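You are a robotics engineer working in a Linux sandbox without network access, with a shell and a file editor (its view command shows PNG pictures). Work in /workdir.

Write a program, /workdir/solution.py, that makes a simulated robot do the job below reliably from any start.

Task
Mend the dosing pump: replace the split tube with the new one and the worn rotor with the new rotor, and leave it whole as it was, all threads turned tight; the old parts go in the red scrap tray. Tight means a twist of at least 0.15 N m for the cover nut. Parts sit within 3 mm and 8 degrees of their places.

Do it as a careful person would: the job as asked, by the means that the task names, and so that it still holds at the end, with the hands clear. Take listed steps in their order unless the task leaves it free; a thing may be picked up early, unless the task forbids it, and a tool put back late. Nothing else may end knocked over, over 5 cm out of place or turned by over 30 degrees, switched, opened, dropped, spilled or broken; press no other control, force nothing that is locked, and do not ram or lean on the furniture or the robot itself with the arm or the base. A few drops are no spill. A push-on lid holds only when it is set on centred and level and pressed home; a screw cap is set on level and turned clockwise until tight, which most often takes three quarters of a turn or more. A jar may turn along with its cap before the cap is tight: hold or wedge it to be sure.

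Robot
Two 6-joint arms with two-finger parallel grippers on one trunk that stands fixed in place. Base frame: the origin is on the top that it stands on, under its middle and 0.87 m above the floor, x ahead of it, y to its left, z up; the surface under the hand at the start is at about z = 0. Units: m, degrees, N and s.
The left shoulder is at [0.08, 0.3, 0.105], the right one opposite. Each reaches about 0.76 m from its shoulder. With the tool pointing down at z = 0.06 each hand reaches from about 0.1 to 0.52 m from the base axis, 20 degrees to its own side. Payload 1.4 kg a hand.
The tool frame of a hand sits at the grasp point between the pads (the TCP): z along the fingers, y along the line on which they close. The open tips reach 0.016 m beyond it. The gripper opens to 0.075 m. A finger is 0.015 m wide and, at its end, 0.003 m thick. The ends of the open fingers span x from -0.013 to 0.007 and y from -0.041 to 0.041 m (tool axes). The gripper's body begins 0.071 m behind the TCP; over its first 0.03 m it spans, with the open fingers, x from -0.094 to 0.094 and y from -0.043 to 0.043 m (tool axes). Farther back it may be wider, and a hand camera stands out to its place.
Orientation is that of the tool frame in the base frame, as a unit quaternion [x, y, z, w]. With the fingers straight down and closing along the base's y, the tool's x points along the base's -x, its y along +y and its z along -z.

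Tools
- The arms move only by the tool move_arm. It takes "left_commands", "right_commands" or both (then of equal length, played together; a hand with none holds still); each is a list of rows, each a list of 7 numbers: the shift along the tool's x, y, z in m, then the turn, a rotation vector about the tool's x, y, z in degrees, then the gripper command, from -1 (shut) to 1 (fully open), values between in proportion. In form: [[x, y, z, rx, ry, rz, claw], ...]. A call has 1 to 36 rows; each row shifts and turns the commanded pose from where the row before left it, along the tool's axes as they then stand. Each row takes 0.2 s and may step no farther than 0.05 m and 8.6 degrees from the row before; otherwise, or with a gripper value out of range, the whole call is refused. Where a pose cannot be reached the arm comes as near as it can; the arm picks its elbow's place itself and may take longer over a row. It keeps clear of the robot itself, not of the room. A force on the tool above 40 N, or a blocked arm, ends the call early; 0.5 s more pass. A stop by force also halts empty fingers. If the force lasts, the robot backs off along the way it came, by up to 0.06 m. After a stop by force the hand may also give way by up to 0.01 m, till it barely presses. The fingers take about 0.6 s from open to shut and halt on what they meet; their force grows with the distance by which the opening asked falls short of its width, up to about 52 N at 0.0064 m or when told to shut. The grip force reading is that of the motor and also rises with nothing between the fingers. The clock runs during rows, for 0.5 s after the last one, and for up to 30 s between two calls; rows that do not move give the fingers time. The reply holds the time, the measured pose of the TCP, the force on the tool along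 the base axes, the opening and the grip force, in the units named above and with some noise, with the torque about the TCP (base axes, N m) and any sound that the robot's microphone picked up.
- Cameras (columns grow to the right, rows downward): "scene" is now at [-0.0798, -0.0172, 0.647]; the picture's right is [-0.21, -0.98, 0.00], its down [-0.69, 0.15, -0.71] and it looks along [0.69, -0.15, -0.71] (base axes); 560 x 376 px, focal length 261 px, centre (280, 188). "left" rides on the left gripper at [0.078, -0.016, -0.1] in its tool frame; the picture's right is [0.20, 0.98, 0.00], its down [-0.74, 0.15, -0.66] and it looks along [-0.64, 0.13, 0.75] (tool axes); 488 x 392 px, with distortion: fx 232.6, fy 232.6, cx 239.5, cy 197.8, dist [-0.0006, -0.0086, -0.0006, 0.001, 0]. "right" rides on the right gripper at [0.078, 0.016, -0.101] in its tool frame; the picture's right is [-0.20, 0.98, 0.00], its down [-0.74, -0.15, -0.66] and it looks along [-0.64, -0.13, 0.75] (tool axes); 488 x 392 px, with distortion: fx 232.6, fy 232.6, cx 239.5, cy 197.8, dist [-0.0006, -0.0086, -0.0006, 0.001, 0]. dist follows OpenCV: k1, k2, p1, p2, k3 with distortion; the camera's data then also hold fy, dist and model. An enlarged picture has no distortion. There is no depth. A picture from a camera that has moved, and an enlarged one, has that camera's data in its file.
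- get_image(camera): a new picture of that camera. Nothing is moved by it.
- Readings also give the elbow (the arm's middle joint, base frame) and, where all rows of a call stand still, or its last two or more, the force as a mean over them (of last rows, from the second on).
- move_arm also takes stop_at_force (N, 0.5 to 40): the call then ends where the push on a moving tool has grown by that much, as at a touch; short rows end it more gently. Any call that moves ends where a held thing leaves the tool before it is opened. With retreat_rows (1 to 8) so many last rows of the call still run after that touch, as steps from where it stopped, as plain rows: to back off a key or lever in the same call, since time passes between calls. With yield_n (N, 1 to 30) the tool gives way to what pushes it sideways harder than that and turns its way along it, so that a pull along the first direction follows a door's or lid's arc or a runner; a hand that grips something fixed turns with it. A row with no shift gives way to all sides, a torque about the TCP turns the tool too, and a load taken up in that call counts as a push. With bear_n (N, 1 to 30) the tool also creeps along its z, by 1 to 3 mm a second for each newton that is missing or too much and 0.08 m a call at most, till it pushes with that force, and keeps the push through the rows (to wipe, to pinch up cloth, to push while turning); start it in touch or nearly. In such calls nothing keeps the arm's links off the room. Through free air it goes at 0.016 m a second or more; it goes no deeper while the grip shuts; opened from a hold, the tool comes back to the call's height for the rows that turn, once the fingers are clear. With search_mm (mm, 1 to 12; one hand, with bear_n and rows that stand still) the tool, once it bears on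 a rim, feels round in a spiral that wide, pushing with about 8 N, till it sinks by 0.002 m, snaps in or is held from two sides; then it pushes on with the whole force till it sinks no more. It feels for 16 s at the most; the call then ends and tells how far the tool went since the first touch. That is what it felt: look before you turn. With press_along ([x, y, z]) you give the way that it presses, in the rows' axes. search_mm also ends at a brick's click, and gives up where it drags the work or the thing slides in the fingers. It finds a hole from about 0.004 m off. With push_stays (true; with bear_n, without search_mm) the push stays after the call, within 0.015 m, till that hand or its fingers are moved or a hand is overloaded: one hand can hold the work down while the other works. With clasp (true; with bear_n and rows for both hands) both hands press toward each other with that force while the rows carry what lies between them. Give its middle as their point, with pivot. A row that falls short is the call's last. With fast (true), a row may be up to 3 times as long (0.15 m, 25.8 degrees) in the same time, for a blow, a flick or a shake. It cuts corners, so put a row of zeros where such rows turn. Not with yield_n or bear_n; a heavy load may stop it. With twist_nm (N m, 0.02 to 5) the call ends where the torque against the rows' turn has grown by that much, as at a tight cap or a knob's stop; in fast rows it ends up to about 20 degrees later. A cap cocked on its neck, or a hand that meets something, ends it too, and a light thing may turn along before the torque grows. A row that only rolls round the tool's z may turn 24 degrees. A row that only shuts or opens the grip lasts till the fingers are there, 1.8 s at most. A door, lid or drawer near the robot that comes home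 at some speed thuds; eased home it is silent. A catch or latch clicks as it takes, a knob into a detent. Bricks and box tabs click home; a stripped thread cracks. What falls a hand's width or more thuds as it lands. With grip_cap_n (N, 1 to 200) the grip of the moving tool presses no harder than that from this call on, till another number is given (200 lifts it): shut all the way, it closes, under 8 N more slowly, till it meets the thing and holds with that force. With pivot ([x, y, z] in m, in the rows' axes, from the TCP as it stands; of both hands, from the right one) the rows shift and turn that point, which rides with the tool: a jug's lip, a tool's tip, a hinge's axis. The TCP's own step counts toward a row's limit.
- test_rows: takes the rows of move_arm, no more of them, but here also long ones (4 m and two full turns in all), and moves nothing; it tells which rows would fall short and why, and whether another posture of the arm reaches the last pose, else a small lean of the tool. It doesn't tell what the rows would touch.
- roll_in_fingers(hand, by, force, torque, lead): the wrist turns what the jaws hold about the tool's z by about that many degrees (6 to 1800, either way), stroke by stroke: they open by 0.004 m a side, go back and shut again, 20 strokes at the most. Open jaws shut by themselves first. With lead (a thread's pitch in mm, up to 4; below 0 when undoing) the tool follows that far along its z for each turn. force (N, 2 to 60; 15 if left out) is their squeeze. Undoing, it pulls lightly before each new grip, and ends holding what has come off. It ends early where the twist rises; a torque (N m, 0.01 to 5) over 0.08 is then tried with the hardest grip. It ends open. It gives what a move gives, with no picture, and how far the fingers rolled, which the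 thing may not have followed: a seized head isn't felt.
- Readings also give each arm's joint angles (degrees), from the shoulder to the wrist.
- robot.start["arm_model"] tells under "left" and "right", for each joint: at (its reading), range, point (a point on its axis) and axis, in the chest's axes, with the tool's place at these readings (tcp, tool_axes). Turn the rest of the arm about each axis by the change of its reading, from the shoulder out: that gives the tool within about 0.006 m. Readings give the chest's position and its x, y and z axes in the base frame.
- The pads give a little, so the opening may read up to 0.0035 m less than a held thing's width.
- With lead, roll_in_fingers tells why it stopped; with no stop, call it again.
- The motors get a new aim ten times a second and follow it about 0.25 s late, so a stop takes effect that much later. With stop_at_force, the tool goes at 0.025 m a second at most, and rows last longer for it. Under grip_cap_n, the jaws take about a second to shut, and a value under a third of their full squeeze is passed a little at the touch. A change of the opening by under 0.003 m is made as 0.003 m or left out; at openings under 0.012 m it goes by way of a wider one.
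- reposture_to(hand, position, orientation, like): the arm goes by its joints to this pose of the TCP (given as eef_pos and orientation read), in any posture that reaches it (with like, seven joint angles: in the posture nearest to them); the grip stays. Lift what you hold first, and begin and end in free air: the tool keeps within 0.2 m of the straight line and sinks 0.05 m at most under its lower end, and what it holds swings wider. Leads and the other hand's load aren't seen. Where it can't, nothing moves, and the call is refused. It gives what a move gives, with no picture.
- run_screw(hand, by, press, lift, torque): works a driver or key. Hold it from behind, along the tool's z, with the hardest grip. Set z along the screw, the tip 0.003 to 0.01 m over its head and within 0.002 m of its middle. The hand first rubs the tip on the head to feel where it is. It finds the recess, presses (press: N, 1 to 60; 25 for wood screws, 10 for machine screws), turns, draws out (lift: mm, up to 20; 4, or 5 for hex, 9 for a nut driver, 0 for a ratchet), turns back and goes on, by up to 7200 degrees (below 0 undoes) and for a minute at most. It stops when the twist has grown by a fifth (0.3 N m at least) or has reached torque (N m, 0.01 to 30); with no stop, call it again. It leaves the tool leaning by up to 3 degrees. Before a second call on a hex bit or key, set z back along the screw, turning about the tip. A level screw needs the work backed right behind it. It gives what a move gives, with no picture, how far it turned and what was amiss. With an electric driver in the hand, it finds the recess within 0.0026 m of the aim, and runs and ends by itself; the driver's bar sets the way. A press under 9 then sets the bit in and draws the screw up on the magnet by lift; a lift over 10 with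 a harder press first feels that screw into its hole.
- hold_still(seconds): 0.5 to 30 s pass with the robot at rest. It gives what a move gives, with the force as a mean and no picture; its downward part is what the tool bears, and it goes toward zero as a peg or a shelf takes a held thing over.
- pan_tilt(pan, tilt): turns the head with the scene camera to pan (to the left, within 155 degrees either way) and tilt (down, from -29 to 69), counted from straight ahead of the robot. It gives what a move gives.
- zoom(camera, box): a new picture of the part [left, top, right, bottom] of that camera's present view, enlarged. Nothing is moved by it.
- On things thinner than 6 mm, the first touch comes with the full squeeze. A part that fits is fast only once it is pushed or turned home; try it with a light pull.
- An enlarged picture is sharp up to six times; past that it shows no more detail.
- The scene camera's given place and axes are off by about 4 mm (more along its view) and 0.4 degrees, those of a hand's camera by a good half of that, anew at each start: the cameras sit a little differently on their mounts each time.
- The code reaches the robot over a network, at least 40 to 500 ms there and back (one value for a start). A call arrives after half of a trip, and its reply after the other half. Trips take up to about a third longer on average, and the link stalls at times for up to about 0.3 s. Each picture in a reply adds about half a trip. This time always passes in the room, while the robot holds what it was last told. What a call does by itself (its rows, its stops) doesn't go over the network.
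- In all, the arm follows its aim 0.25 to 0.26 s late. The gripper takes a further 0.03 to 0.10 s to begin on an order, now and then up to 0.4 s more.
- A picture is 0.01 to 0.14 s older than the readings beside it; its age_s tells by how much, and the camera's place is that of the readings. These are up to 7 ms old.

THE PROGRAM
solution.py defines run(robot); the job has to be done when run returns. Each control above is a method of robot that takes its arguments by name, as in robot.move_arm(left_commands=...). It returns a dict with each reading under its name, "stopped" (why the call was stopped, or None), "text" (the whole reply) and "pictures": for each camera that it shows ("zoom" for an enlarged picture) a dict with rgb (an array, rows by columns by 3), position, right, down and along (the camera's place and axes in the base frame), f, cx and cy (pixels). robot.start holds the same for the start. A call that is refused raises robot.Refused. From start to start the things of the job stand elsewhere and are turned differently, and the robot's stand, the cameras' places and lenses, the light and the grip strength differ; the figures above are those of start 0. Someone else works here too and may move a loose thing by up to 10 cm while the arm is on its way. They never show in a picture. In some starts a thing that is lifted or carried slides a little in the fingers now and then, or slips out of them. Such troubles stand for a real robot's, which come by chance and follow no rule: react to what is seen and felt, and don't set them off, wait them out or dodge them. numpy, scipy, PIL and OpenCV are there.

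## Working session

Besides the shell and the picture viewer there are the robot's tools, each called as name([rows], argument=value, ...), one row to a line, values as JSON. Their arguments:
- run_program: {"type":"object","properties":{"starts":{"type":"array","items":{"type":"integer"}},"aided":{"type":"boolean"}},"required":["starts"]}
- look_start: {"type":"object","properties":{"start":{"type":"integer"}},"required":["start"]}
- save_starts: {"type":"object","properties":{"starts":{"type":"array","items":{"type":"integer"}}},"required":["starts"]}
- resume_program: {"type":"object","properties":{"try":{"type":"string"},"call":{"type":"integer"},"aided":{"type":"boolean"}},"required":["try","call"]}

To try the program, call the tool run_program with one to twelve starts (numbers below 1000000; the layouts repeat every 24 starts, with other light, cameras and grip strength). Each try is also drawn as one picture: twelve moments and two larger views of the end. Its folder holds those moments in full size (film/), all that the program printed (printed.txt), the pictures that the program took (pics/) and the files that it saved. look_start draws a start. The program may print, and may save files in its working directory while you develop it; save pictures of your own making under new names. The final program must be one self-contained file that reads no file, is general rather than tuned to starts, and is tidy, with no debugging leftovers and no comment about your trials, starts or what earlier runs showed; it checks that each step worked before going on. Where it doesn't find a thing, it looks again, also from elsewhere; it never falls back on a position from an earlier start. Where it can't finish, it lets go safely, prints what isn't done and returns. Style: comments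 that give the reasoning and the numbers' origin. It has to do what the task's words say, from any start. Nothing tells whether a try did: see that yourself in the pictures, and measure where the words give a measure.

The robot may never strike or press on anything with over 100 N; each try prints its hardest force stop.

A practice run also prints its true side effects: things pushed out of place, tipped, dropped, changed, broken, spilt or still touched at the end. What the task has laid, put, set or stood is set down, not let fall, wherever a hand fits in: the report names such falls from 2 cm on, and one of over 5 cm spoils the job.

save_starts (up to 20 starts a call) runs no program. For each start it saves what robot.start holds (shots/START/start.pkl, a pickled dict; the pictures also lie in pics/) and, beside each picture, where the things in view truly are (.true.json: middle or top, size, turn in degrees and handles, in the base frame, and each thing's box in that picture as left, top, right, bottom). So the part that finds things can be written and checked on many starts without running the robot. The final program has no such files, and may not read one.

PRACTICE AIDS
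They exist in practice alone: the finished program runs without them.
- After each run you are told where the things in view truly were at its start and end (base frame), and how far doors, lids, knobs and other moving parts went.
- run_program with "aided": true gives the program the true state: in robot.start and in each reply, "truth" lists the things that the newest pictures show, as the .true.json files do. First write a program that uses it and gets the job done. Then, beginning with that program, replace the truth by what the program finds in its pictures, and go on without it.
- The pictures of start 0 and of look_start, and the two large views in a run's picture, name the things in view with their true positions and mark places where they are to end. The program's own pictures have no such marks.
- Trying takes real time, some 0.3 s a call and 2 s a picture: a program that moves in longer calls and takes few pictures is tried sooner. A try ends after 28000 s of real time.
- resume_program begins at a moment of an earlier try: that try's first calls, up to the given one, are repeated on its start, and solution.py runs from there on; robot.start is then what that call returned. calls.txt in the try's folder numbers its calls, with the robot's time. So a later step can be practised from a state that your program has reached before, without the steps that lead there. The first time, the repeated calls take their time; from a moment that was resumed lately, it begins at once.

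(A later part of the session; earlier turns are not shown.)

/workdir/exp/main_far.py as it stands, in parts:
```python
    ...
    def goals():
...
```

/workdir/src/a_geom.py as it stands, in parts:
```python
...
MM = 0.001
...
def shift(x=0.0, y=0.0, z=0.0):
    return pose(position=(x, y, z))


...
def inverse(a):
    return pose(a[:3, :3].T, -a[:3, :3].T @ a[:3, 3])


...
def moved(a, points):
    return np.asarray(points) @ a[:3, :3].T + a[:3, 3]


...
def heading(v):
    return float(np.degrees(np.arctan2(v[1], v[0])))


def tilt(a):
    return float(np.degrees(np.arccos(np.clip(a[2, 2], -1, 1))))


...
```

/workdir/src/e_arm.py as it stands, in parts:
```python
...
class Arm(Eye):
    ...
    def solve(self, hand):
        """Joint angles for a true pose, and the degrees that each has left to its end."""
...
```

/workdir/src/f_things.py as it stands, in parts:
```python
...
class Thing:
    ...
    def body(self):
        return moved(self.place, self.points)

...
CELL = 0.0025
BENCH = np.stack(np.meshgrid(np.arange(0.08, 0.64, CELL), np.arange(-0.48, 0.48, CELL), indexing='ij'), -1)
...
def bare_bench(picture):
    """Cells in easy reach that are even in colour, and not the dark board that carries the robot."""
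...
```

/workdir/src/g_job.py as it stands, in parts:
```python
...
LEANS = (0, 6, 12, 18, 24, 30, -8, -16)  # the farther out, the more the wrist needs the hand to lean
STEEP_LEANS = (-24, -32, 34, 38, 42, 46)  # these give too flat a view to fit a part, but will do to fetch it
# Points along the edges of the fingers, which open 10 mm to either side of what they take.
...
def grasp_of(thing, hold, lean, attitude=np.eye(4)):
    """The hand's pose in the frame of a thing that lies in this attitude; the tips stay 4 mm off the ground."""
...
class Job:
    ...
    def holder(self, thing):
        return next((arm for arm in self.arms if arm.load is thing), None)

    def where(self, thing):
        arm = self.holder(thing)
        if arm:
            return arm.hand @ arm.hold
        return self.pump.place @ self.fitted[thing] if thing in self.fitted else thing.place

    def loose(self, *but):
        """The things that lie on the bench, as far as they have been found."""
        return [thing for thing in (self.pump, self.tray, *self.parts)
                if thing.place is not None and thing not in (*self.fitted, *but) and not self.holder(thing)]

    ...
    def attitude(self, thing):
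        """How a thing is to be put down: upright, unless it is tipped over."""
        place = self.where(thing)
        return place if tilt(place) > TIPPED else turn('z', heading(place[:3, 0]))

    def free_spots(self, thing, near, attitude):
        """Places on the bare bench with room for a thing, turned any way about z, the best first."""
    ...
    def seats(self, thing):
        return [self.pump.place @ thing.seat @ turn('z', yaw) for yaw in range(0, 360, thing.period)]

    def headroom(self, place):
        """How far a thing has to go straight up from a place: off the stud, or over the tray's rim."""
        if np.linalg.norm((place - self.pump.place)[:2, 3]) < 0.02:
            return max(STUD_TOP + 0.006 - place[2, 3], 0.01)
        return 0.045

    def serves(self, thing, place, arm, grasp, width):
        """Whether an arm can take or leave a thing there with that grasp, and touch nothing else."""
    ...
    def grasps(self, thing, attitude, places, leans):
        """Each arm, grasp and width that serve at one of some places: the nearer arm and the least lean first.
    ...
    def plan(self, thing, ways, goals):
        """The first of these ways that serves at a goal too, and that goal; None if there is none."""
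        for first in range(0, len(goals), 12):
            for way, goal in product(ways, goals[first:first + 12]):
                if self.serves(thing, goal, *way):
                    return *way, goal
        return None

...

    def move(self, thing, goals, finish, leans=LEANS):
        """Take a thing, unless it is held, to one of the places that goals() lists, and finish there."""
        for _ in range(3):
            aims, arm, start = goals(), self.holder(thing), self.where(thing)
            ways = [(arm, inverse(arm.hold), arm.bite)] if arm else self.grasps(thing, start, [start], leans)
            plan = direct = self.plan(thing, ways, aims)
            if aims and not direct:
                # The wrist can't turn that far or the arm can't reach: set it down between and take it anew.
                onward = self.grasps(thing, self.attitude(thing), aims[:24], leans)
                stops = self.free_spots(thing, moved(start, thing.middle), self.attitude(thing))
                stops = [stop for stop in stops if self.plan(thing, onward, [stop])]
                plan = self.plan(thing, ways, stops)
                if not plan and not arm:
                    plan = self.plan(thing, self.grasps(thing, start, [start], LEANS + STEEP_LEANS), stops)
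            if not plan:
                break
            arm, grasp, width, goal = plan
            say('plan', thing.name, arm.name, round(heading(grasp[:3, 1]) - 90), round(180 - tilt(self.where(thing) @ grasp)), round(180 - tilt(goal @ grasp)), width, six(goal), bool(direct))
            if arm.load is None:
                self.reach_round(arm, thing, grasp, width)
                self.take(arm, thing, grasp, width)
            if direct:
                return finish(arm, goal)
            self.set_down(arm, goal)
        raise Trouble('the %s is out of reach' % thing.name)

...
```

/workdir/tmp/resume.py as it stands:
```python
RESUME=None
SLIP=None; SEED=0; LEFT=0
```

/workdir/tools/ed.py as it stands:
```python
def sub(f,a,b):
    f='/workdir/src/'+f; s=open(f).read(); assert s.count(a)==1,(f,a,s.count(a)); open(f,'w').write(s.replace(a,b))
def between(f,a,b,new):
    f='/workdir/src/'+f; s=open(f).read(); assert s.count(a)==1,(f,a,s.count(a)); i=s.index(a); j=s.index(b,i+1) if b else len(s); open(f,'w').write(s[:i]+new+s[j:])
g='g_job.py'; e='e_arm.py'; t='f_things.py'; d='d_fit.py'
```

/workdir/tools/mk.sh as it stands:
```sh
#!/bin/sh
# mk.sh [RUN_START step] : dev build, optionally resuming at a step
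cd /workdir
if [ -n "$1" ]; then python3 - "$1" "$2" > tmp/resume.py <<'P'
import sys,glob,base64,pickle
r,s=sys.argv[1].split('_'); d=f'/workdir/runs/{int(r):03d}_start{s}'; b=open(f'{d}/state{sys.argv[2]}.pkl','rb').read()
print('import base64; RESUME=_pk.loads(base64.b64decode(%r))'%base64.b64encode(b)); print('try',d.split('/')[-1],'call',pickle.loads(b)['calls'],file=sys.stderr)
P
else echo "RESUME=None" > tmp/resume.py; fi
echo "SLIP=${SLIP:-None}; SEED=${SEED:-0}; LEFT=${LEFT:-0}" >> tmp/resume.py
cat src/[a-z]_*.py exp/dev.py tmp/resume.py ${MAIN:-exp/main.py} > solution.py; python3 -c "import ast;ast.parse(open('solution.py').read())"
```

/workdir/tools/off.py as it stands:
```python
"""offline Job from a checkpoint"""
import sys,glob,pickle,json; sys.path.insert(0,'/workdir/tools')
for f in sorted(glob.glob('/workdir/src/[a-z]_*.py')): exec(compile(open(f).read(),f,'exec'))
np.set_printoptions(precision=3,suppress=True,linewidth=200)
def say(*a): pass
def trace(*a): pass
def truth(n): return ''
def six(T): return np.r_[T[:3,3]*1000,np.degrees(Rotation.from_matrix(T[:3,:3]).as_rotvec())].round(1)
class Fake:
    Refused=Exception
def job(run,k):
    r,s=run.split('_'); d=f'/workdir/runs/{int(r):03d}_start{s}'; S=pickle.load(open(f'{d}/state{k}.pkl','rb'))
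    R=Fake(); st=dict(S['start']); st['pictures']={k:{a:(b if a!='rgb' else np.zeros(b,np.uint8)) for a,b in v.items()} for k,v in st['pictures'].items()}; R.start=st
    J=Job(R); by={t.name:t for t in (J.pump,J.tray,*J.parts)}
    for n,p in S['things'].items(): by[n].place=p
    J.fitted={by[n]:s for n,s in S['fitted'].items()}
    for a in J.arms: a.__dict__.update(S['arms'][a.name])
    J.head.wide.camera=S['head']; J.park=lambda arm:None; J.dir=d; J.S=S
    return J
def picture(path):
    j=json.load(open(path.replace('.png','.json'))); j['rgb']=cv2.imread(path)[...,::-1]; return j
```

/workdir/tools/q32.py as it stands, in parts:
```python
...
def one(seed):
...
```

```bash
cd /workdir/tools; cat > q33.py <<'E'
import q32,off
from off import *
keep={}
_j=q32.job
def jj(*a): keep['J']=_j(*a); return keep['J']
q32.job=jj
ims=[]
for seed in map(int,sys.argv[1:]):
    print(q32.one(seed)); J=keep['J']; t=J.new_rotor; aims=J.seats(t); st=t.place
    onward=J.grasps(t,J.attitude(t),aims,LEANS)
    print('onward',[(w[0].name[0],round(heading(w[1][:3,1])-90),round(180-tilt(w[1])),w[2]) for w in onward])
    for arm in J.arms:
        for lean in (12,18,24,30,36):
            print(arm.name,lean,[[(round(min(arm.solve(shift(z=z)@aim@grasp_of(t,h,lean))[1].min() for z in (0,J.headroom(aim)))),J.serves(t,aim,arm,grasp_of(t,h,lean),w*MM)) for h,w in t.holds[:2]] for aim in aims[:1]])
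    stops=J.free_spots(t,moved(st,t.middle),J.attitude(t)); ok=[s for s in stops if J.plan(t,onward,[s])]
    print(len(stops),len(ok),sorted({tuple(moved(s,t.middle)[:2].round(2).tolist()) for s in stops}))
    im=np.dstack([off.bare_bench(J.latest)*200]*3)
    for o in J.loose():
        cv2.polylines(im,[cv2.convexHull(np.int32((o.body()[:,1::-1]-BENCH[0,0,::-1])/CELL))],True,(0,0,255))
    for s in stops: cv2.circle(im,tuple(np.int32((moved(s,t.middle)[1::-1]-BENCH[0,0,::-1])/CELL).tolist()),2,(255,0,0),-1)
    ims.append(im[::-1,::-1])
cv2.imwrite('../tmp/m.png',np.hstack(ims))
E
OMP_NUM_THREADS=1 python3 q33.py 77 38 80
```

```text
BAD 77 pump 0.39,-0.08,-111 tray 0.38,-0.31,-66: | stroke 152/24 | r38/12 | r20/12 | r11/12 | l11/0 l26/18 | 6 Trouble('the new rotor is out of reach') (37s)
onward [('r', -180, 12, 0.02), ('r', 0, 12, 0.02), ('r', -180, 18, 0.02), ('r', 0, 18, 0.02), ('r', -180, 24, 0.02), ('r', 0, 24, 0.02), ('r', -180, 30, 0.02), ('r', 0, 30, 0.02)]
right 12 [[(-22, np.False_), (8, np.True_)]]
right 18 [[(-24, np.False_), (15, np.True_)]]
right 24 [[(-33, np.False_), (23, np.True_)]]
right 30 [[(-90, np.False_), (30, np.True_)]]
right 36 [[(-90, np.False_), (37, np.True_)]]
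left 12 [[(-90, np.False_), (-90, np.False_)]]
left 18 [[(-90, np.False_), (-90, np.False_)]]
left 24 [[(-90, np.False_), (-90, np.False_)]]
left 30 [[(-90, np.False_), (-90, np.False_)]]
left 36 [[(-2, np.False_), (-90, np.False_)]]
144 0 [(0.36, 0.18), (0.36, 0.19), (0.36, 0.23), (0.37, 0.19), (0.37, 0.22), (0.37, 0.23), (0.37, 0.24), (0.37, 0.26), (0.37, 0.27), (0.37, 0.28), (0.38, 0.26), (0.38, 0.27), (0.4, 0.29), (0.4, 0.3), (0.41, 0.17), (0.41, 0.18), (0.41, 0.24), (0.41, 0.28), (0.41, 0.29), (0.42, 0.18), (0.43, 0.25), (0.43, 0.26), (0.43, 0.27), (0.43, 0.31), (0.44, 0.26), (0.44, 0.27), (0.44, 0.31), (0.45, 0.16), (0.45, 0.17), (0.45, 0.31), (0.46, 0.17), (0.46, 0.28), (0.47, 0.24), (0.47, 0.28), (0.48, 0.28), (0.48, 0.29), (0.5, 0.27), (0.51, 0.27), (0.51, 0.28), (0.52, 0.19), (0.52, 0.2), (0.52, 0.23), (0.52, 0.24), (0.52, 0.27), (0.53, 0.19), (0.53, 0.2), (0.53, 0.23), (0.53, 0.24)]
BAD 38 pump 0.39,-0.05,-125 tray 0.38,-0.31,-85: | stroke 192/8 | r38/12 | r20/6 | r26/0 | l11/24 l26/12 | 6 Trouble('the new rotor is out of reach') (42s)
onward [('r', -180, 6, 0.02), ('r', 0, 6, 0.02), ('r', -180, 12, 0.02), ('r', 0, 12, 0.02), ('r', -180, 18, 0.02), ('r', 0, 18, 0.02), ('r', -180, 24, 0.02), ('r', 0, 24, 0.02), ('r', -180, 30, 0.02), ('r', 0, 30, 0.02)]
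right 12 [[(-45, np.False_), (17, np.True_)]]
right 18 [[(-46, np.False_), (26, np.True_)]]
right 24 [[(-47, np.False_), (35, np.True_)]]
right 30 [[(-90, np.False_), (44, np.True_)]]
right 36 [[(-90, np.False_), (53, np.True_)]]
left 12 [[(-90, np.False_), (-90, np.False_)]]
left 18 [[(-90, np.False_), (-90, np.False_)]]
left 24 [[(-90, np.False_), (-90, np.False_)]]
left 30 [[(-90, np.False_), (-90, np.False_)]]
left 36 [[(-90, np.False_), (-90, np.False_)]]
144 0 [(0.37, 0.23), (0.37, 0.27), (0.38, 0.22), (0.38, 0.23), (0.38, 0.24), (0.38, 0.26), (0.38, 0.27), (0.38, 0.28), (0.38, 0.3), (0.38, 0.31), (0.38, 0.32), (0.39, 0.31), (0.4, 0.31), (0.41, 0.21), (0.42, 0.2), (0.42, 0.21), (0.42, 0.27), (0.42, 0.31), (0.42, 0.32), (0.43, 0.31), (0.44, 0.21), (0.44, 0.28), (0.44, 0.31), (0.45, 0.2), (0.45, 0.21), (0.46, 0.2), (0.46, 0.21), (0.46, 0.28), (0.46, 0.32), (0.46, 0.33), (0.47, 0.28), (0.47, 0.32), (0.48, 0.21), (0.48, 0.28), (0.48, 0.29), (0.48, 0.32), (0.49, 0.21), (0.5, 0.2), (0.5, 0.21), (0.5, 0.31), (0.5, 0.32), (0.51, 0.31), (0.52, 0.31), (0.53, 0.22), (0.53, 0.25), (0.53, 0.26), (0.54, 0.23), (0.54, 0.24), (0.54, 0.27), (0.54, 0.28), (0.54, 0.29), (0.54, 0.3), (0.54, 0.31), (0.55, 0.27), (0.55, 0.31)]
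BAD 80 pump 0.39,0.00,-119 tray 0.36,-0.29,-109: | stroke 136/20 | r38/18 | r20/12 | r11/12 | l11/18 | 6 Trouble('the new rotor is out of reach') (28s)
onward [('r', -180, 12, 0.02), ('r', 0, 12, 0.02), ('r', -180, 18, 0.02), ('r', 0, 18, 0.02), ('r', -180, 24, 0.02), ('r', 0, 24, 0.02), ('r', -180, 30, 0.02), ('r', 0, 30, 0.02)]
right 12 [[(-46, np.False_), (8, np.True_)]]
right 18 [[(-90, np.False_), (20, np.True_)]]
right 24 [[(-90, np.False_), (31, np.True_)]]
right 30 [[(-90, np.False_), (41, np.True_)]]
right 36 [[(-90, np.False_), (50, np.True_)]]
left 12 [[(-6, np.False_), (-14, np.False_)]]
left 18 [[(-4, np.False_), (-20, np.False_)]]
left 24 [[(-1, np.False_), (-90, np.False_)]]
left 30 [[(0, np.False_), (-90, np.False_)]]
left 36 [[(1, np.False_), (-90, np.False_)]]
144 0 [(0.24, 0.27), (0.25, 0.27), (0.35, 0.22), (0.36, 0.19), (0.36, 0.2), (0.36, 0.23), (0.36, 0.24), (0.36, 0.26), (0.36, 0.27), (0.37, 0.27), (0.37, 0.28), (0.38, 0.19), (0.38, 0.29), (0.39, 0.19), (0.39, 0.24), (0.39, 0.29), (0.39, 0.3), (0.4, 0.18), (0.4, 0.19), (0.4, 0.22), (0.4, 0.23), (0.4, 0.25), (0.4, 0.29), (0.41, 0.26), (0.41, 0.27), (0.42, 0.19), (0.42, 0.29), (0.43, 0.19), (0.43, 0.25), (0.43, 0.29), (0.43, 0.3), (0.44, 0.18), (0.44, 0.19), (0.44, 0.25), (0.44, 0.29), (0.46, 0.19), (0.46, 0.29), (0.47, 0.19), (0.47, 0.29), (0.47, 0.3), (0.48, 0.18), (0.48, 0.29), (0.5, 0.28), (0.51, 0.28), (0.51, 0.29), (0.51, 0.3), (0.52, 0.25), (0.52, 0.26), (0.52, 0.27), (0.52, 0.29)]
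```

```bash
cd /workdir/tools; wc -l ../tmp/q32.txt; grep -v "^ok" ../tmp/q32.txt; pkill -f q32.py; cat > p1.py <<'E'
from ed import *
between(g,'''    def move(self, thing, goals''','''            if not plan:
                break
            arm, grasp''','''    def stopover(self, thing, ways, aims, leans):
        """A plan to set a thing down where it can be taken anew for an aim: close by, or else between the arms."""
        start, attitude = self.where(thing), self.attitude(thing)
        onward = self.grasps(thing, attitude, aims[:24], leans)
        steep = [] if self.holder(thing) else self.grasps(thing, start, [start], STEEP_LEANS)
        for near in (moved(start, thing.middle), BETWEEN_ARMS):
            stops = [stop for stop in self.free_spots(thing, near, attitude) if self.plan(thing, onward, [stop])]
            plan = self.plan(thing, ways, stops) or self.plan(thing, steep, stops)
            if plan:
                return plan
        return None

    def move(self, thing, goals, finish, leans=LEANS):
        """Take a thing, unless it is held, to one of the places that goals() lists, and finish there."""
        for _ in range(5):
            aims, arm, start = goals(), self.holder(thing), self.where(thing)
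            ways = [(arm, inverse(arm.hold), arm.bite)] if arm else self.grasps(thing, start, [start], leans)
            plan = direct = self.plan(thing, ways, aims)
            if aims and not direct:  # the wrist can't turn that far, or the arm can't reach
                plan = self.stopover(thing, ways, aims, leans)
''')
sub(g,'''STEEP_LEANS = (-24''','''BETWEEN_ARMS = np.array([0.25, 0.0])  # both hands reach here with little lean
STEEP_LEANS = (-24''')
E
python3 p1.py; git -C /workdir status 2>/dev/null | head -1; sed -n '/def stopover/,/out of reach. % thing.name/p' ../src/g_job.py; sed -n 14,24p ../src/g_job.py
```

```text
108 ../tmp/q32.txt
BAD 38 pump 0.39,-0.05,-125 tray 0.38,-0.31,-85: | stroke 192/8 | r38/12 | r20/6 | r26/0 | l11/24 l26/12 | 6 Trouble('the new rotor is out of reach') (26s)
BAD 77 pump 0.39,-0.08,-111 tray 0.38,-0.31,-66: | stroke 152/24 | r38/12 | r20/12 | r11/12 | l11/0 l26/18 | 6 Trouble('the new rotor is out of reach') (28s)
BAD 80 pump 0.39,0.00,-119 tray 0.36,-0.29,-109: | stroke 136/20 | r38/18 | r20/12 | r11/12 | l11/18 | 6 Trouble('the new rotor is out of reach') (17s)
BAD 92 pump 0.36,-0.05,-133 tray 0.42,-0.26,-73: | stroke 216/4 | r38/24 | r20/6 | r11/6 | l26/12 | 6 Trouble('the new rotor is out of reach') (23s)
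    def stopover(self, thing, ways, aims, leans):
        """A plan to set a thing down where it can be taken anew for an aim: close by, or else between the arms."""
        start, attitude = self.where(thing), self.attitude(thing)
        onward = self.grasps(thing, attitude, aims[:24], leans)
        steep = [] if self.holder(thing) else self.grasps(thing, start, [start], STEEP_LEANS)
        for near in (moved(start, thing.middle), BETWEEN_ARMS):
            stops = [stop for stop in self.free_spots(thing, near, attitude) if self.plan(thing, onward, [stop])]
            plan = self.plan(thing, ways, stops) or self.plan(thing, steep, stops)
            if plan:
                return plan
        return None

    def move(self, thing, goals, finish, leans=LEANS):
        """Take a thing, unless it is held, to one of the places that goals() lists, and finish there."""
        for _ in range(5):
            aims, arm, start = goals(), self.holder(thing), self.where(thing)
            ways = [(arm, inverse(arm.hold), arm.bite)] if arm else self.grasps(thing, start, [start], leans)
            plan = direct = self.plan(thing, ways, aims)
            if aims and not direct:  # the wrist can't turn that far, or the arm can't reach
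                plan = self.stopover(thing, ways, aims, leans)
            if not plan:
                break
            arm, grasp, width, goal = plan
            say('plan', thing.name, arm.name, round(heading(grasp[:3, 1]) - 90), round(180 - tilt(self.where(thing) @ grasp)), round(180 - tilt(goal @ grasp)), width, six(goal), bool(direct))
            if arm.load is None:
                self.reach_round(arm, thing, grasp, width)
                self.take(arm, thing, grasp, width)
            if direct:
                return finish(arm, goal)
            self.set_down(arm, goal)
        raise Trouble('the %s is out of reach' % thing.name)

PINCH = 0.008  # the pads hold a thing this far beyond the TCP
NUT_PINCH = (0, 0, 11)  # mm, high enough for the fingertips to clear the cover's knob
NUT_WIDTH = 0.029
OFF_NUT = 0.044  # an opening that passes round the nut, and the 38 mm knob below it
STUD_TOP = 0.102  # as in the pump's model
ABOVE_ALL = 0.12  # the whole pump is 0.109 high
LEANS = (0, 6, 12, 18, 24, 30, -8, -16)  # the farther out, the more the wrist needs the hand to lean
BETWEEN_ARMS = np.array([0.25, 0.0])  # both hands reach here with little lean
STEEP_LEANS = (-24, -32, 34, 38, 42, 46)  # these give too flat a view to fit a part, but will do to fetch it
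# Points along the edges of the fingers, which open 10 mm to either side of what they take.
```

```bash
cd /workdir/tools; cat > p1.py <<'E'
from ed import *
sub(g,'''BETWEEN_ARMS = np.array([0.25, 0.0])  # both hands reach here with little lean
''','')
sub(g,'''ABOVE_ALL = 0.12  # the whole pump is 0.109 high
''','''ABOVE_ALL = 0.12  # the whole pump is 0.109 high
BETWEEN_ARMS = np.array([0.25, 0.0])  # both hands reach here with little lean
''')
sub(g,'''[start], STEEP_LEANS)''','''[start], LEANS + STEEP_LEANS)''')
E
python3 p1.py; OMP_NUM_THREADS=1 python3 q32.py - 38 77 80 92; OMP_NUM_THREADS=1 nohup python3 q32.py 108 420 > ../tmp/q32b.txt 2>&1 &
sleep 450; wc -l /workdir/tmp/q32b.txt; grep -v "^ok" /workdir/tmp/q32b.txt
```

```text
ok  38 pump 0.39,-0.05,-125 tray 0.38,-0.31,-85: | stroke 192/8 | r38/12 | r20/6 | r26/0 | l11/24 l26/12 | l20/0 r20/6 | l38/24 | r29/8 arc200  (40s)
ok  77 pump 0.39,-0.08,-111 tray 0.38,-0.31,-66: | stroke 152/24 | r38/12 | r20/12 | r11/12 | l11/0 l26/18 | l20/0 r20/12 | l38/30 | r29/24 arc144  (34s)
ok  80 pump 0.39,0.00,-119 tray 0.36,-0.29,-109: | stroke 136/20 | r38/18 | r20/12 | r11/12 | l11/18 | l20/0 r20/12 | r38/18 | r29/20 arc136  (22s)
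ok  92 pump 0.36,-0.05,-133 tray 0.42,-0.26,-73: | stroke 216/4 | r38/24 | r20/6 | r11/6 | l26/12 | l20/30 r20/6 | r38/24 | r29/4 arc232  (28s)
73 /workdir/tmp/q32b.txt
BAD 114 pump 0.44,-0.08,-73 tray 0.39,-0.31,-88: | stroke 136/16 | r38/18 | l20/34 r20/0 | r26/6 | r11/18 | 6 Trouble('the new rotor is out of reach') (29s)
```

```bash
cd /workdir; tools/mk.sh
```

```text
(no output)
```

run_program(starts=[312,313,314,315,316,317,318,319,320,321,322,323], aided=true)

```text
start 312: the program ran to its end; ended at 714 s after 511 calls; force stops 0; side effects: none; picture: runs/042_start312/film.png
truly, at the start (base frame, m): dosing pump middle [0.334, -0.061, 0.051], turned -63.0 degrees; new tube middle [0.363, 0.189, 0.021], turned -17.0 degrees; new rotor middle [0.267, 0.274, 0.016], turned -123.0 degrees; pump cover middle [0.344, -0.056, 0.069], turned -63.0 degrees; cover nut middle [0.34, -0.058, 0.1], turned -63.0 degrees; split tube middle [0.325, -0.066, 0.063], turned -63.0 degrees; worn rotor middle [0.34, -0.058, 0.058], turned -63.0 degrees; red scrap tray top [0.435, -0.29, 0.004], turned -107.0 degrees; scrap tray middle [0.435, -0.29, 0.016], turned -107.0 degrees; spares tray middle [0.347, 0.194, 0.006], turned -91.0 degrees; pump leaflet middle [0.772, 0.038, 0.133], turned -103.0 degrees
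truly, at the end (base frame, m): dosing pump middle [0.334, -0.061, 0.051], turned -63.0 degrees; new tube middle [0.325, -0.066, 0.063], turned -63.0 degrees; new rotor middle [0.34, -0.058, 0.058], turned 117.0 degrees; pump cover middle [0.343, -0.057, 0.069], turned -63.0 degrees; cover nut middle [0.34, -0.058, 0.1], turned 111.0 degrees; split tube middle [0.407, -0.283, 0.021], turned 70.0 degrees; worn rotor middle [0.492, -0.31, 0.016], turned 70.0 degrees; red scrap tray top [0.435, -0.291, 0.004], turned -107.0 degrees; scrap tray middle [0.435, -0.291, 0.016], turned -107.0 degrees; spares tray middle [0.347, 0.194, 0.006], turned -91.0 degrees
The pump is mended, and the old parts are in the scrap tray.

start 313: the program ran to its end; ended at 737 s after 613 calls; force stops 0; side effects: none; picture: runs/042_start313/film.png
truly, at the start (base frame, m): dosing pump middle [0.364, -0.018, 0.051], turned -105.0 degrees; new tube middle [0.391, 0.214, 0.021], turned 144.0 degrees; new rotor middle [0.268, 0.255, 0.016], turned -53.0 degrees; pump cover middle [0.374, -0.02, 0.069], turned -105.0 degrees; cover nut middle [0.37, -0.019, 0.1], turned -105.0 degrees; split tube middle [0.354, -0.015, 0.063], turned -105.0 degrees; worn rotor middle [0.37, -0.019, 0.058], turned -105.0 degrees; red scrap tray top [0.399, -0.257, 0.004], turned -88.0 degrees; scrap tray middle [0.399, -0.257, 0.016], turned -88.0 degrees; spares tray middle [0.381, 0.252, 0.006], turned -97.0 degrees; pump leaflet middle [0.753, 0.066, 0.133], turned -108.0 degrees
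truly, at the end (base frame, m): dosing pump middle [0.364, -0.018, 0.051], turned -105.0 degrees; new tube middle [0.355, -0.016, 0.063], turned -105.0 degrees; new rotor middle [0.37, -0.019, 0.058], turned -105.0 degrees; pump cover middle [0.375, -0.02, 0.069], turned -104.0 degrees; cover nut middle [0.37, -0.019, 0.1], turned 46.0 degrees; split tube middle [0.369, -0.262, 0.021], turned 78.0 degrees; worn rotor middle [0.462, -0.255, 0.016], turned -103.0 degrees; red scrap tray top [0.399, -0.257, 0.004], turned -88.0 degrees; spares tray middle [0.381, 0.251, 0.006], turned -97.0 degrees; scrap tray middle [0.399, -0.257, 0.016], turned -88.0 degrees
The pump is mended, and the old parts are in the scrap tray.

start 314: the program ran to its end; ended at 840 s after 519 calls; force stops 0; side effects: none; picture: runs/042_start314/film.png
truly, at the start (base frame, m): dosing pump middle [0.311, -0.075, 0.051], turned -60.0 degrees; new tube middle [0.297, 0.185, 0.021], turned 11.0 degrees; new rotor middle [0.393, 0.165, 0.016], turned 39.0 degrees; pump cover middle [0.32, -0.069, 0.069], turned -60.0 degrees; cover nut middle [0.316, -0.072, 0.1], turned -60.0 degrees; split tube middle [0.302, -0.08, 0.063], turned -60.0 degrees; worn rotor middle [0.316, -0.072, 0.058], turned -60.0 degrees; red scrap tray top [0.468, -0.304, 0.004], turned -83.0 degrees; scrap tray middle [0.468, -0.304, 0.016], turned -83.0 degrees; spares tray middle [0.334, 0.211, 0.006], turned -94.0 degrees; pump leaflet middle [0.782, -0.102, 0.133], turned -78.0 degrees
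truly, at the end (base frame, m): dosing pump middle [0.311, -0.074, 0.051], turned -60.0 degrees; new tube middle [0.303, -0.08, 0.063], turned -60.0 degrees; new rotor middle [0.316, -0.072, 0.058], turned -60.0 degrees; pump cover middle [0.32, -0.07, 0.069], turned -60.0 degrees; cover nut middle [0.316, -0.071, 0.1], turned -95.0 degrees; split tube middle [0.5, -0.303, 0.021], turned -84.0 degrees; worn rotor middle [0.411, -0.313, 0.016], turned 97.0 degrees; red scrap tray top [0.469, -0.304, 0.004], turned -83.0 degrees; spares tray middle [0.334, 0.211, 0.006], turned -94.0 degrees; scrap tray middle [0.469, -0.304, 0.016], turned -83.0 degrees
The pump is mended, and the old parts are in the scrap tray.

start 315: the program ran to its end; ended at 887 s after 562 calls; force stops 0; side effects: none; picture: runs/042_start315/film.png
truly, at the start (base frame, m): dosing pump middle [0.364, -0.062, 0.051], turned -93.0 degrees; new tube middle [0.391, 0.171, 0.021], turned 32.0 degrees; new rotor middle [0.422, 0.291, 0.016], turned 155.0 degrees; pump cover middle [0.374, -0.063, 0.069], turned -93.0 degrees; cover nut middle [0.37, -0.063, 0.1], turned -93.0 degrees; split tube middle [0.353, -0.062, 0.063], turned -93.0 degrees; worn rotor middle [0.37, -0.063, 0.058], turned -93.0 degrees; red scrap tray top [0.436, -0.287, 0.004], turned -88.0 degrees; scrap tray middle [0.436, -0.287, 0.016], turned -88.0 degrees; spares tray middle [0.346, 0.201, 0.006], turned -98.0 degrees; pump leaflet middle [0.698, 0.022, 0.133], turned -95.0 degrees
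truly, at the end (base frame, m): dosing pump middle [0.363, -0.062, 0.051], turned -93.0 degrees; new tube middle [0.354, -0.061, 0.063], turned -94.0 degrees; new rotor middle [0.37, -0.063, 0.058], turned 86.0 degrees; pump cover middle [0.375, -0.063, 0.069], turned -94.0 degrees; cover nut middle [0.369, -0.063, 0.1], turned -145.0 degrees; split tube middle [0.405, -0.289, 0.021], turned 88.0 degrees; worn rotor middle [0.498, -0.289, 0.016], turned 89.0 degrees; red scrap tray top [0.436, -0.287, 0.004], turned -88.0 degrees; scrap tray middle [0.436, -0.287, 0.016], turned -88.0 degrees; spares tray middle [0.346, 0.201, 0.006], turned -98.0 degrees
The pump is mended, and the old parts are in the scrap tray.

start 316: the program ran to its end; ended at 856 s after 513 calls; force stops 0; side effects: none; picture: runs/042_start316/film.png
truly, at the start (base frame, m): dosing pump middle [0.275, -0.027, 0.051], turned -119.0 degrees; new tube middle [0.376, 0.24, 0.021], turned 33.0 degrees; new rotor middle [0.282, 0.341, 0.016], turned 8.0 degrees; pump cover middle [0.284, -0.033, 0.069], turned -119.0 degrees; cover nut middle [0.28, -0.03, 0.1], turned -119.0 degrees; split tube middle [0.266, -0.022, 0.063], turned -119.0 degrees; worn rotor middle [0.28, -0.03, 0.058], turned -119.0 degrees; red scrap tray top [0.389, -0.263, 0.004], turned -79.0 degrees; scrap tray middle [0.389, -0.263, 0.016], turned -79.0 degrees; spares tray middle [0.31, 0.241, 0.006], turned -81.0 degrees; pump leaflet middle [0.756, -0.059, 0.133], turned -72.0 degrees
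truly, at the end (base frame, m): dosing pump middle [0.275, -0.028, 0.051], turned -119.0 degrees; new tube middle [0.267, -0.023, 0.063], turned -119.0 degrees; new rotor middle [0.281, -0.031, 0.058], turned 61.0 degrees; pump cover middle [0.284, -0.033, 0.069], turned -119.0 degrees; cover nut middle [0.281, -0.031, 0.1], turned -138.0 degrees; split tube middle [0.377, -0.268, 0.021], turned 13.0 degrees; worn rotor middle [0.448, -0.247, 0.016], turned 100.0 degrees; red scrap tray top [0.389, -0.263, 0.004], turned -79.0 degrees; spares tray middle [0.31, 0.241, 0.006], turned -81.0 degrees; scrap tray middle [0.389, -0.263, 0.016], turned -79.0 degrees
The pump is mended, and the old parts are in the scrap tray.

start 317: the program ran to its end; ended at 837 s after 529 calls; force stops 0; side effects: none; picture: runs/042_start317/film.png
truly, at the start (base frame, m): dosing pump middle [0.222, -0.012, 0.051], turned -112.0 degrees; new tube middle [0.429, 0.31, 0.021], turned -176.0 degrees; new rotor middle [0.27, 0.202, 0.016], turned -55.0 degrees; pump cover middle [0.232, -0.016, 0.069], turned -112.0 degrees; cover nut middle [0.228, -0.014, 0.1], turned -112.0 degrees; split tube middle [0.213, -0.008, 0.063], turned -112.0 degrees; worn rotor middle [0.228, -0.014, 0.058], turned -112.0 degrees; red scrap tray top [0.486, -0.152, 0.004], turned -67.0 degrees; spares tray middle [0.335, 0.248, 0.006], turned -90.0 degrees; scrap tray middle [0.486, -0.152, 0.016], turned -67.0 degrees; pump leaflet middle [0.748, 0.1, 0.133], turned -94.0 degrees
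truly, at the end (base frame, m): dosing pump middle [0.223, -0.012, 0.051], turned -112.0 degrees; new tube middle [0.213, -0.008, 0.063], turned -112.0 degrees; new rotor middle [0.229, -0.014, 0.058], turned -112.0 degrees; pump cover middle [0.233, -0.017, 0.069], turned -112.0 degrees; cover nut middle [0.228, -0.014, 0.1], turned -133.0 degrees; split tube middle [0.517, -0.142, 0.021], turned -59.0 degrees; worn rotor middle [0.43, -0.181, 0.016], turned 120.0 degrees; red scrap tray top [0.486, -0.152, 0.004], turned -67.0 degrees; spares tray middle [0.335, 0.248, 0.006], turned -90.0 degrees; scrap tray middle [0.486, -0.152, 0.016], turned -67.0 degrees
The pump is mended, and the old parts are in the scrap tray.

start 318: the program ran to its end; ended at 810 s after 550 calls; force stops 0; side effects: none; picture: runs/042_start318/film.png
truly, at the start (base frame, m): dosing pump middle [0.311, -0.062, 0.051], turned -87.0 degrees; new tube middle [0.331, 0.256, 0.021], turned -89.0 degrees; new rotor middle [0.331, 0.173, 0.016], turned -143.0 degrees; pump cover middle [0.322, -0.061, 0.069], turned -87.0 degrees; cover nut middle [0.317, -0.061, 0.1], turned -87.0 degrees; split tube middle [0.301, -0.062, 0.063], turned -87.0 degrees; worn rotor middle [0.317, -0.061, 0.058], turned -87.0 degrees; red scrap tray top [0.455, -0.285, 0.004], turned -102.0 degrees; scrap tray middle [0.455, -0.285, 0.016], turned -102.0 degrees; spares tray middle [0.298, 0.193, 0.006], turned -89.0 degrees; pump leaflet middle [0.723, 0.034, 0.133], turned -89.0 degrees
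truly, at the end (base frame, m): dosing pump middle [0.311, -0.062, 0.051], turned -87.0 degrees; new tube middle [0.301, -0.063, 0.063], turned -87.0 degrees; new rotor middle [0.317, -0.061, 0.058], turned 93.0 degrees; pump cover middle [0.322, -0.062, 0.069], turned -87.0 degrees; cover nut middle [0.317, -0.061, 0.1], turned -117.0 degrees; split tube middle [0.425, -0.282, 0.021], turned 81.0 degrees; worn rotor middle [0.515, -0.295, 0.016], turned 87.0 degrees; red scrap tray top [0.455, -0.285, 0.004], turned -102.0 degrees; scrap tray middle [0.455, -0.285, 0.016], turned -102.0 degrees; spares tray middle [0.298, 0.193, 0.006], turned -89.0 degrees
The pump is mended, and the old parts are in the scrap tray.

start 319: the program ran to its end; ended at 688 s after 502 calls; force stops 0; side effects: none; picture: runs/042_start319/film.png
truly, at the start (base frame, m): dosing pump middle [0.224, -0.065, 0.051], turned -55.0 degrees; new tube middle [0.399, 0.257, 0.021], turned 65.0 degrees; new rotor middle [0.286, 0.168, 0.016], turned -136.0 degrees; pump cover middle [0.233, -0.059, 0.069], turned -55.0 degrees; cover nut middle [0.229, -0.062, 0.1], turned -55.0 degrees; split tube middle [0.216, -0.071, 0.063], turned -55.0 degrees; worn rotor middle [0.229, -0.062, 0.058], turned -55.0 degrees; red scrap tray top [0.415, -0.283, 0.004], turned -94.0 degrees; scrap tray middle [0.415, -0.283, 0.016], turned -94.0 degrees; spares tray middle [0.368, 0.212, 0.006], turned -91.0 degrees; pump leaflet middle [0.669, -0.135, 0.133], turned -89.0 degrees
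truly, at the end (base frame, m): dosing pump middle [0.224, -0.065, 0.051], turned -55.0 degrees; new tube middle [0.215, -0.071, 0.063], turned -55.0 degrees; new rotor middle [0.229, -0.062, 0.058], turned 125.0 degrees; pump cover middle [0.233, -0.059, 0.069], turned -55.0 degrees; cover nut middle [0.229, -0.061, 0.1], turned -81.0 degrees; split tube middle [0.383, -0.28, 0.021], turned 92.0 degrees; worn rotor middle [0.475, -0.286, 0.016], turned 91.0 degrees; red scrap tray top [0.415, -0.283, 0.004], turned -94.0 degrees; spares tray middle [0.368, 0.212, 0.006], turned -91.0 degrees; scrap tray middle [0.415, -0.283, 0.016], turned -94.0 degrees
The pump is mended, and the old parts are in the scrap tray.

start 320: the program ran to its end; ended at 651 s after 533 calls; force stops 0; side effects: none; picture: runs/042_start320/film.png
truly, at the start (base frame, m): dosing pump middle [0.279, -0.047, 0.051], turned -79.0 degrees; new tube middle [0.417, 0.203, 0.021], turned -135.0 degrees; new rotor middle [0.291, 0.249, 0.016], turned -109.0 degrees; pump cover middle [0.289, -0.045, 0.069], turned -79.0 degrees; cover nut middle [0.285, -0.046, 0.1], turned -79.0 degrees; split tube middle [0.269, -0.049, 0.063], turned -79.0 degrees; worn rotor middle [0.285, -0.046, 0.058], turned -79.0 degrees; red scrap tray top [0.432, -0.296, 0.004], turned -91.0 degrees; scrap tray middle [0.432, -0.296, 0.016], turned -91.0 degrees; spares tray middle [0.358, 0.22, 0.006], turned -91.0 degrees; pump leaflet middle [0.7, 0.027, 0.133], turned -96.0 degrees
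truly, at the end (base frame, m): dosing pump middle [0.279, -0.047, 0.051], turned -79.0 degrees; new tube middle [0.269, -0.05, 0.063], turned -79.0 degrees; new rotor middle [0.285, -0.046, 0.058], turned 101.0 degrees; pump cover middle [0.29, -0.045, 0.069], turned -79.0 degrees; cover nut middle [0.285, -0.046, 0.1], turned -110.0 degrees; split tube middle [0.403, -0.297, 0.021], turned 100.0 degrees; worn rotor middle [0.494, -0.299, 0.016], turned 102.0 degrees; red scrap tray top [0.432, -0.296, 0.004], turned -91.0 degrees; scrap tray middle [0.432, -0.296, 0.016], turned -91.0 degrees; spares tray middle [0.358, 0.22, 0.006], turned -91.0 degrees
The pump is mended, and the old parts are in the scrap tray.

start 321: the program ran to its end; ended at 739 s after 515 calls; force stops 0; side effects: none; picture: runs/042_start321/film.png
truly, at the start (base frame, m): dosing pump middle [0.224, 0.004, 0.051], turned -106.0 degrees; new tube middle [0.359, 0.225, 0.021], turned -13.0 degrees; new rotor middle [0.252, 0.258, 0.016], turned 68.0 degrees; pump cover middle [0.234, 0.001, 0.069], turned -106.0 degrees; cover nut middle [0.229, 0.002, 0.1], turned -106.0 degrees; split tube middle [0.214, 0.007, 0.063], turned -106.0 degrees; worn rotor middle [0.229, 0.002, 0.058], turned -106.0 degrees; red scrap tray top [0.355, -0.255, 0.004], turned -96.0 degrees; spares tray middle [0.369, 0.257, 0.006], turned -93.0 degrees; scrap tray middle [0.355, -0.255, 0.016], turned -96.0 degrees; pump leaflet middle [0.749, 0.041, 0.133], turned -69.0 degrees
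truly, at the end (base frame, m): dosing pump middle [0.224, 0.004, 0.051], turned -106.0 degrees; new tube middle [0.214, 0.006, 0.063], turned -106.0 degrees; new rotor middle [0.23, 0.002, 0.058], turned -106.0 degrees; pump cover middle [0.234, 0.001, 0.069], turned -105.0 degrees; cover nut middle [0.229, 0.002, 0.1], turned -144.0 degrees; split tube middle [0.324, -0.25, 0.021], turned 97.0 degrees; worn rotor middle [0.417, -0.264, 0.016], turned 97.0 degrees; red scrap tray top [0.355, -0.255, 0.004], turned -96.0 degrees; spares tray middle [0.369, 0.257, 0.006], turned -93.0 degrees; scrap tray middle [0.355, -0.255, 0.016], turned -96.0 degrees
The pump is mended, and the old parts are in the scrap tray.

start 322: the program ran to its end; ended at 734 s after 633 calls; force stops 0; side effects: none; picture: runs/042_start322/film.png
truly, at the start (base frame, m): dosing pump middle [0.391, -0.026, 0.051], turned -70.0 degrees; new tube middle [0.349, 0.217, 0.021], turned 57.0 degrees; new rotor middle [0.477, 0.201, 0.016], turned 110.0 degrees; pump cover middle [0.401, -0.022, 0.069], turned -70.0 degrees; cover nut middle [0.396, -0.023, 0.1], turned -70.0 degrees; split tube middle [0.381, -0.029, 0.063], turned -70.0 degrees; worn rotor middle [0.396, -0.023, 0.058], turned -70.0 degrees; red scrap tray top [0.345, -0.255, 0.004], turned -79.0 degrees; spares tray middle [0.378, 0.231, 0.006], turned -84.0 degrees; scrap tray middle [0.345, -0.255, 0.016], turned -79.0 degrees; pump leaflet middle [0.717, 0.068, 0.133], turned -101.0 degrees
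truly, at the end (base frame, m): dosing pump middle [0.391, -0.026, 0.051], turned -70.0 degrees; new tube middle [0.381, -0.029, 0.063], turned -70.0 degrees; new rotor middle [0.397, -0.024, 0.058], turned 111.0 degrees; pump cover middle [0.401, -0.021, 0.069], turned -69.0 degrees; cover nut middle [0.397, -0.023, 0.1], turned 99.0 degrees; split tube middle [0.331, -0.257, 0.021], turned -59.0 degrees; worn rotor middle [0.407, -0.242, 0.016], turned 91.0 degrees; red scrap tray top [0.345, -0.255, 0.004], turned -79.0 degrees; scrap tray middle [0.345, -0.255, 0.016], turned -79.0 degrees; spares tray middle [0.378, 0.231, 0.006], turned -84.0 degrees
The pump is mended, and the old parts are in the scrap tray.

start 323: the program ran to its end; ended at 870 s after 548 calls; force stops 0; side effects: none; picture: runs/042_start323/film.png
truly, at the start (base frame, m): dosing pump middle [0.278, -0.076, 0.051], turned -86.0 degrees; new tube middle [0.469, 0.175, 0.021], turned -163.0 degrees; new rotor middle [0.385, 0.299, 0.016], turned -13.0 degrees; pump cover middle [0.288, -0.075, 0.069], turned -86.0 degrees; cover nut middle [0.284, -0.075, 0.1], turned -86.0 degrees; split tube middle [0.267, -0.077, 0.063], turned -86.0 degrees; worn rotor middle [0.284, -0.075, 0.058], turned -86.0 degrees; red scrap tray top [0.353, -0.316, 0.004], turned -96.0 degrees; scrap tray middle [0.353, -0.316, 0.016], turned -96.0 degrees; spares tray middle [0.376, 0.196, 0.006], turned -89.0 degrees; pump leaflet middle [0.714, 0.038, 0.133], turned -102.0 degrees
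truly, at the end (base frame, m): dosing pump middle [0.277, -0.075, 0.051], turned -87.0 degrees; new tube middle [0.267, -0.075, 0.063], turned -87.0 degrees; new rotor middle [0.283, -0.075, 0.058], turned -87.0 degrees; pump cover middle [0.288, -0.074, 0.069], turned -87.0 degrees; cover nut middle [0.283, -0.075, 0.1], turned -84.0 degrees; split tube middle [0.323, -0.314, 0.021], turned 88.0 degrees; worn rotor middle [0.414, -0.329, 0.016], turned 88.0 degrees; red scrap tray top [0.353, -0.316, 0.004], turned -96.0 degrees; scrap tray middle [0.353, -0.316, 0.016], turned -96.0 degrees; spares tray middle [0.376, 0.196, 0.006], turned -89.0 degrees
The pump is mended, and the old parts are in the scrap tray.
```

```bash
cd /workdir; python3 tools/sum.py 42 5; python3 tools/q26.py 042; wc -l tmp/q32b.txt; grep -v "^ok" tmp/q32b.txt
```

```text
312 | catches nut>6:9 | low  | stops 1 cinch 7 0.45
      213 SLID pump cover 0. -0.2 -4.5 0.5 -0. -0.3
313 | catches  | low  | stops 1 cinch 2 0.48
      via tube
314 | catches rotor>0:7 | low  | stops 1 cinch 6 0.47
315 | catches  | low  | stops 1 cinch 7 0.54
      255 SLID pump cover -0.2 -4.3 -7.4 -10.2 -0. 0.1
      660 MISSED None reach_round < move None
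316 | catches  | low  | stops 1 cinch 6 0.52
317 | catches nut>6:5 | low  | stops 1 cinch 5 0.51
318 | catches rotor>0:10 | low {'sight new tube': 0.07} | stops 1 cinch 5 0.48
      361 MISSED new tube sight < reach_round < move < put_in ([0.264, 0.251, 0.021], -88.0, 0)
319 | catches tube>0:8 | low  | stops 1 cinch 5 0.50
      429 seated new rotor 2.3 1.5 -2.1 2.8 -3. -0.3
320 | catches  | low  | stops 1 cinch 5 0.50
321 | catches cover>0:4 | low  | stops 1 cinch 4 0.48
322 | catches rotor>0:4 cover>18:4 cover>0:10 | low {'load pump cover': 0.62} | stops 1 cinch 5 0.50
323 | catches  | low  | stops 1 cinch 6 0.53
042_start323
     dosing@68(c46) [-1, 0, -1, 0, -2] [1|pull>pull]
312 tmp/q32b.txt
BAD 114 pump 0.44,-0.08,-73 tray 0.39,-0.31,-88: | stroke 136/16 | r38/18 | l20/34 r20/0 | r26/6 | r11/18 | 6 Trouble('the new rotor is out of reach') (29s)
```

```bash
cd /workdir; for f in runs/0[2-4]*/out.txt; do if ! grep -q INJECT $f; then grep -H -E "MISSED .*check_load" $f | sed -E 's/runs\/(.*)\/out.txt:/\1 /; s/ +/ /g' | cut -c1-150; fi; done; ls runs/0[2-4]*/out.txt | wc -l;  grep -l INJECT runs/0[2-4]*/out.txt | wc -l; cd tools; OMP_NUM_THREADS=1 python3 q33.py 114 | cut -c1-250 | head -12
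```

```text
023_start74 [232|414] MISSED pump cover check_load < take < move < put_aside ([0.32, -0.07, 0.069], -62.0, 0)
023_start77 [326|528] MISSED new tube check_load < carry < lower_in < insert < move < put_in ([0.417, 0.243, 0.021], -164.0, 0)
023_start77 [416|655] MISSED new rotor check_load < carry < lower_in < insert < move < put_in ([0.27, 0.071, 0.016], 87.0, 98)
027_start130 [590|929] MISSED cover nut check_load < take < move ([0.431, 0.147, 0.013], -69.0, 0)
032_start45 [144|368] MISSED cover nut check_load < set_down < move < lay_by < take_off ([0.249, -0.154, 0.009], -96.0, 0)
032_start47 [205|437] MISSED pump cover check_load < take < move < lay_by < take_off ([0.269, -0.015, 0.095], -112.0, 18)
033_start184 [652|1078] MISSED pump cover check_load < take < move < put_in ([0.532, -0.132, 0.023], -93.0, 0)
033_start190 [579|881] MISSED new rotor check_load < carry < lower_in < insert < move < put_in ([0.276, 0.186, 0.014], -84.0, 14)
041_start306 [593|1073] MISSED cover nut check_load < take < move ([0.199, -0.251, 0.009], 34.0, 0)
130
49
BAD 114 pump 0.44,-0.08,-73 tray 0.39,-0.31,-88: | stroke 136/16 | r38/18 | l20/34 r20/0 | r26/6 | r11/18 | 6 Trouble('the new rotor is out of reach') (33s)
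onward []
right 12 [[(-8, np.False_), (-2, np.False_)]]
right 18 [[(-11, np.False_), (-1, np.False_)]]
right 24 [[(-16, np.False_), (1, np.False_)]]
right 30 [[(-24, np.False_), (1, np.False_)]]
right 36 [[(-90, np.False_), (2, np.False_)]]
left 12 [[(-90, np.False_), (-90, np.False_)]]
left 18 [[(-90, np.False_), (-90, np.False_)]]
left 24 [[(-90, np.False_), (-90, np.False_)]]
left 30 [[(2, np.False_), (-90, np.False_)]]
left 36 [[(22, np.True_), (-90, np.False_)]]
```

```bash
cd /workdir; cat exp/dev.py; grep -h "^SLIP" runs/03[56]_start*/solution.py | sort | uniq -c; grep -c INJECT runs/036*/out.txt | tr '\n' ' '
```

```text
import sys, pickle as _pk, time as _tm
np.set_printoptions(precision=2, suppress=True, linewidth=200)
_OUT=open('out.txt','w'); _TR=[]; _ROBOT=[None]
_T0=_tm.time()
def say(*a): print('[%d|%d]'%(_ROBOT[0].last.get('time',0),_tm.time()-_T0),*[round(float(x),4) if isinstance(x,(float,np.floating)) else x for x in a],file=_OUT,flush=True)
def six(T): return np.r_[T[:3,3]*1000,np.degrees(Rotation.from_matrix(T[:3,:3]).as_rotvec())].round(1)
_SOL={}
def trace(name,p,solids,place,others,*info):
    n=len(_TR); say('#%d'%n,name,*[round(float(i),2) if isinstance(i,(float,np.floating)) else i for i in info])
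    pack=lambda L:[([_SOL.setdefault(id(s),(s,(s.paint,s.points.astype(np.float32))))[1] for s in S],T) for S,T in L]
    _TR.append(dict(name=name,pics=[dict(jpg=cv2.imencode('.jpg',p.rgb.astype(np.uint8),[1,95,cv2.IMWRITE_JPEG_SAMPLING_FACTOR,cv2.IMWRITE_JPEG_SAMPLING_FACTOR_444])[1],f=p.f,cx=p.centre[0],cy=p.centre[1],position=p.camera[:3,3],right=p.camera[:3,0],down=p.camera[:3,1],along=p.camera[:3,2])],things=pack([(solids,inverse(p.camera)@place)]),others=pack(p.seen(others))))
def truth(name):
    t=_ROBOT[0].truth.get(name)
    return (t['centre'],t['yaw'],t['tilt']) if t else ''
_JOB=[None]; _SLIPS={}; _RNG=[None]
def inject(s,kw):
    J=_JOB[0]
    if not J or not SLIP: return
    for a in J.arms:
        key=a.name+'_commands'; rows=kw.get(key)
        if rows and a.load and len(rows)>=4 and np.linalg.norm(np.array(rows)[:,:3],axis=1).sum()>0.03 and _SLIPS.get(a.load.name,0)<SLIP[1] and _RNG[0].random()<SLIP[0]*(2 if len(rows)>11 else 1):
            _SLIPS[a.load.name]=_SLIPS.get(a.load.name,0)+1; k=int(_RNG[0].integers(1,len(rows)-1))
            kw[key]=[r if i<k else r[:6]+[min(1,2*(a.bite+0.008)/OPEN-1)] for i,r in enumerate(rows[:k+4])]; say('INJECT',a.load.name,k,len(rows))
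            return key
class Log:
    def __init__(s,robot):
        s.robot=robot; s.start=robot.start; s.Refused=robot.Refused; s.items=[('start',{},s.strip(robot.start))]; s.last=robot.start; s.truth={}; s.see(robot.start)
    def see(s,r):
        for t in r.get('truth',[]): s.truth[t['name']]=t
    def strip(s,r):
        r=dict(r)
        if 'pictures' in r: r['pictures']={k:{a:b for a,b in v.items() if a!='rgb'} for k,v in r['pictures'].items()}
        return r
    def __getattr__(s,n):
        f=getattr(s.robot,n)
        def g(**kw):
            slip=n=='move_arm' and inject(s,kw)
            r=f(**kw)
            if slip:
                s.items.append((n,kw,s.strip(r))); kw={slip:[[0,0,0,0,0,0,-1]]}; r=dict(f(**kw)); r['stopped']='slip'
            s.items.append((n,kw,s.strip(r))); s.see(r)
            if 'left_eef_pos' in r: s.last=r
            extra=[l for l in r['text'].split('\n') if not l.startswith(('time:','left_','right_','chest ','head pan','taken','stops so far')) and 'joints allow a turn' not in l and 'of its own' not in l]
            if extra or r['stopped']: say('   call',len(s.items)-1,n,'STOP' if r['stopped'] else '',' | '.join(extra))
            return r
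        return g
_run=run
def run(robot):
    R=Log(robot); _ROBOT[0]=R; t0=_tm.time()
    try: main(R)
    except Exception:
        import traceback; say('CRASH',' < '.join('%s:%d'%(f.name,f.lineno) for f in traceback.extract_tb(sys.exc_info()[2])[::-1]),repr(sys.exc_info()[1]))
    finally:
        say('real',round(_tm.time()-t0),'cpu',round(_tm.process_time())); _pk.dump(R.items,open('log.pkl','wb')); _pk.dump(_TR,open('trace.pkl','wb'))
     12 SLIP=(0.12,1); SEED=11; LEFT=0
      6 SLIP=(1,1); SEED=6; LEFT=0
runs/036_start192/out.txt:1 runs/036_start193/out.txt:1 runs/036_start194/out.txt:0 runs/036_start195/out.txt:4 runs/036_start196/out.txt:3 runs/036_start197/out.txt:1 runs/036_start198/out.txt:2 runs/036_start199/out.txt:2 runs/036_start200/out.txt:1 runs/036_start201/out.txt:3 runs/036_start202/out.txt:3 runs/036_start203/out.txt:2 
```

```bash
cd /workdir; SLIP="(0.2,1)" SEED=21 tools/mk.sh
```

```text
(no output)
```

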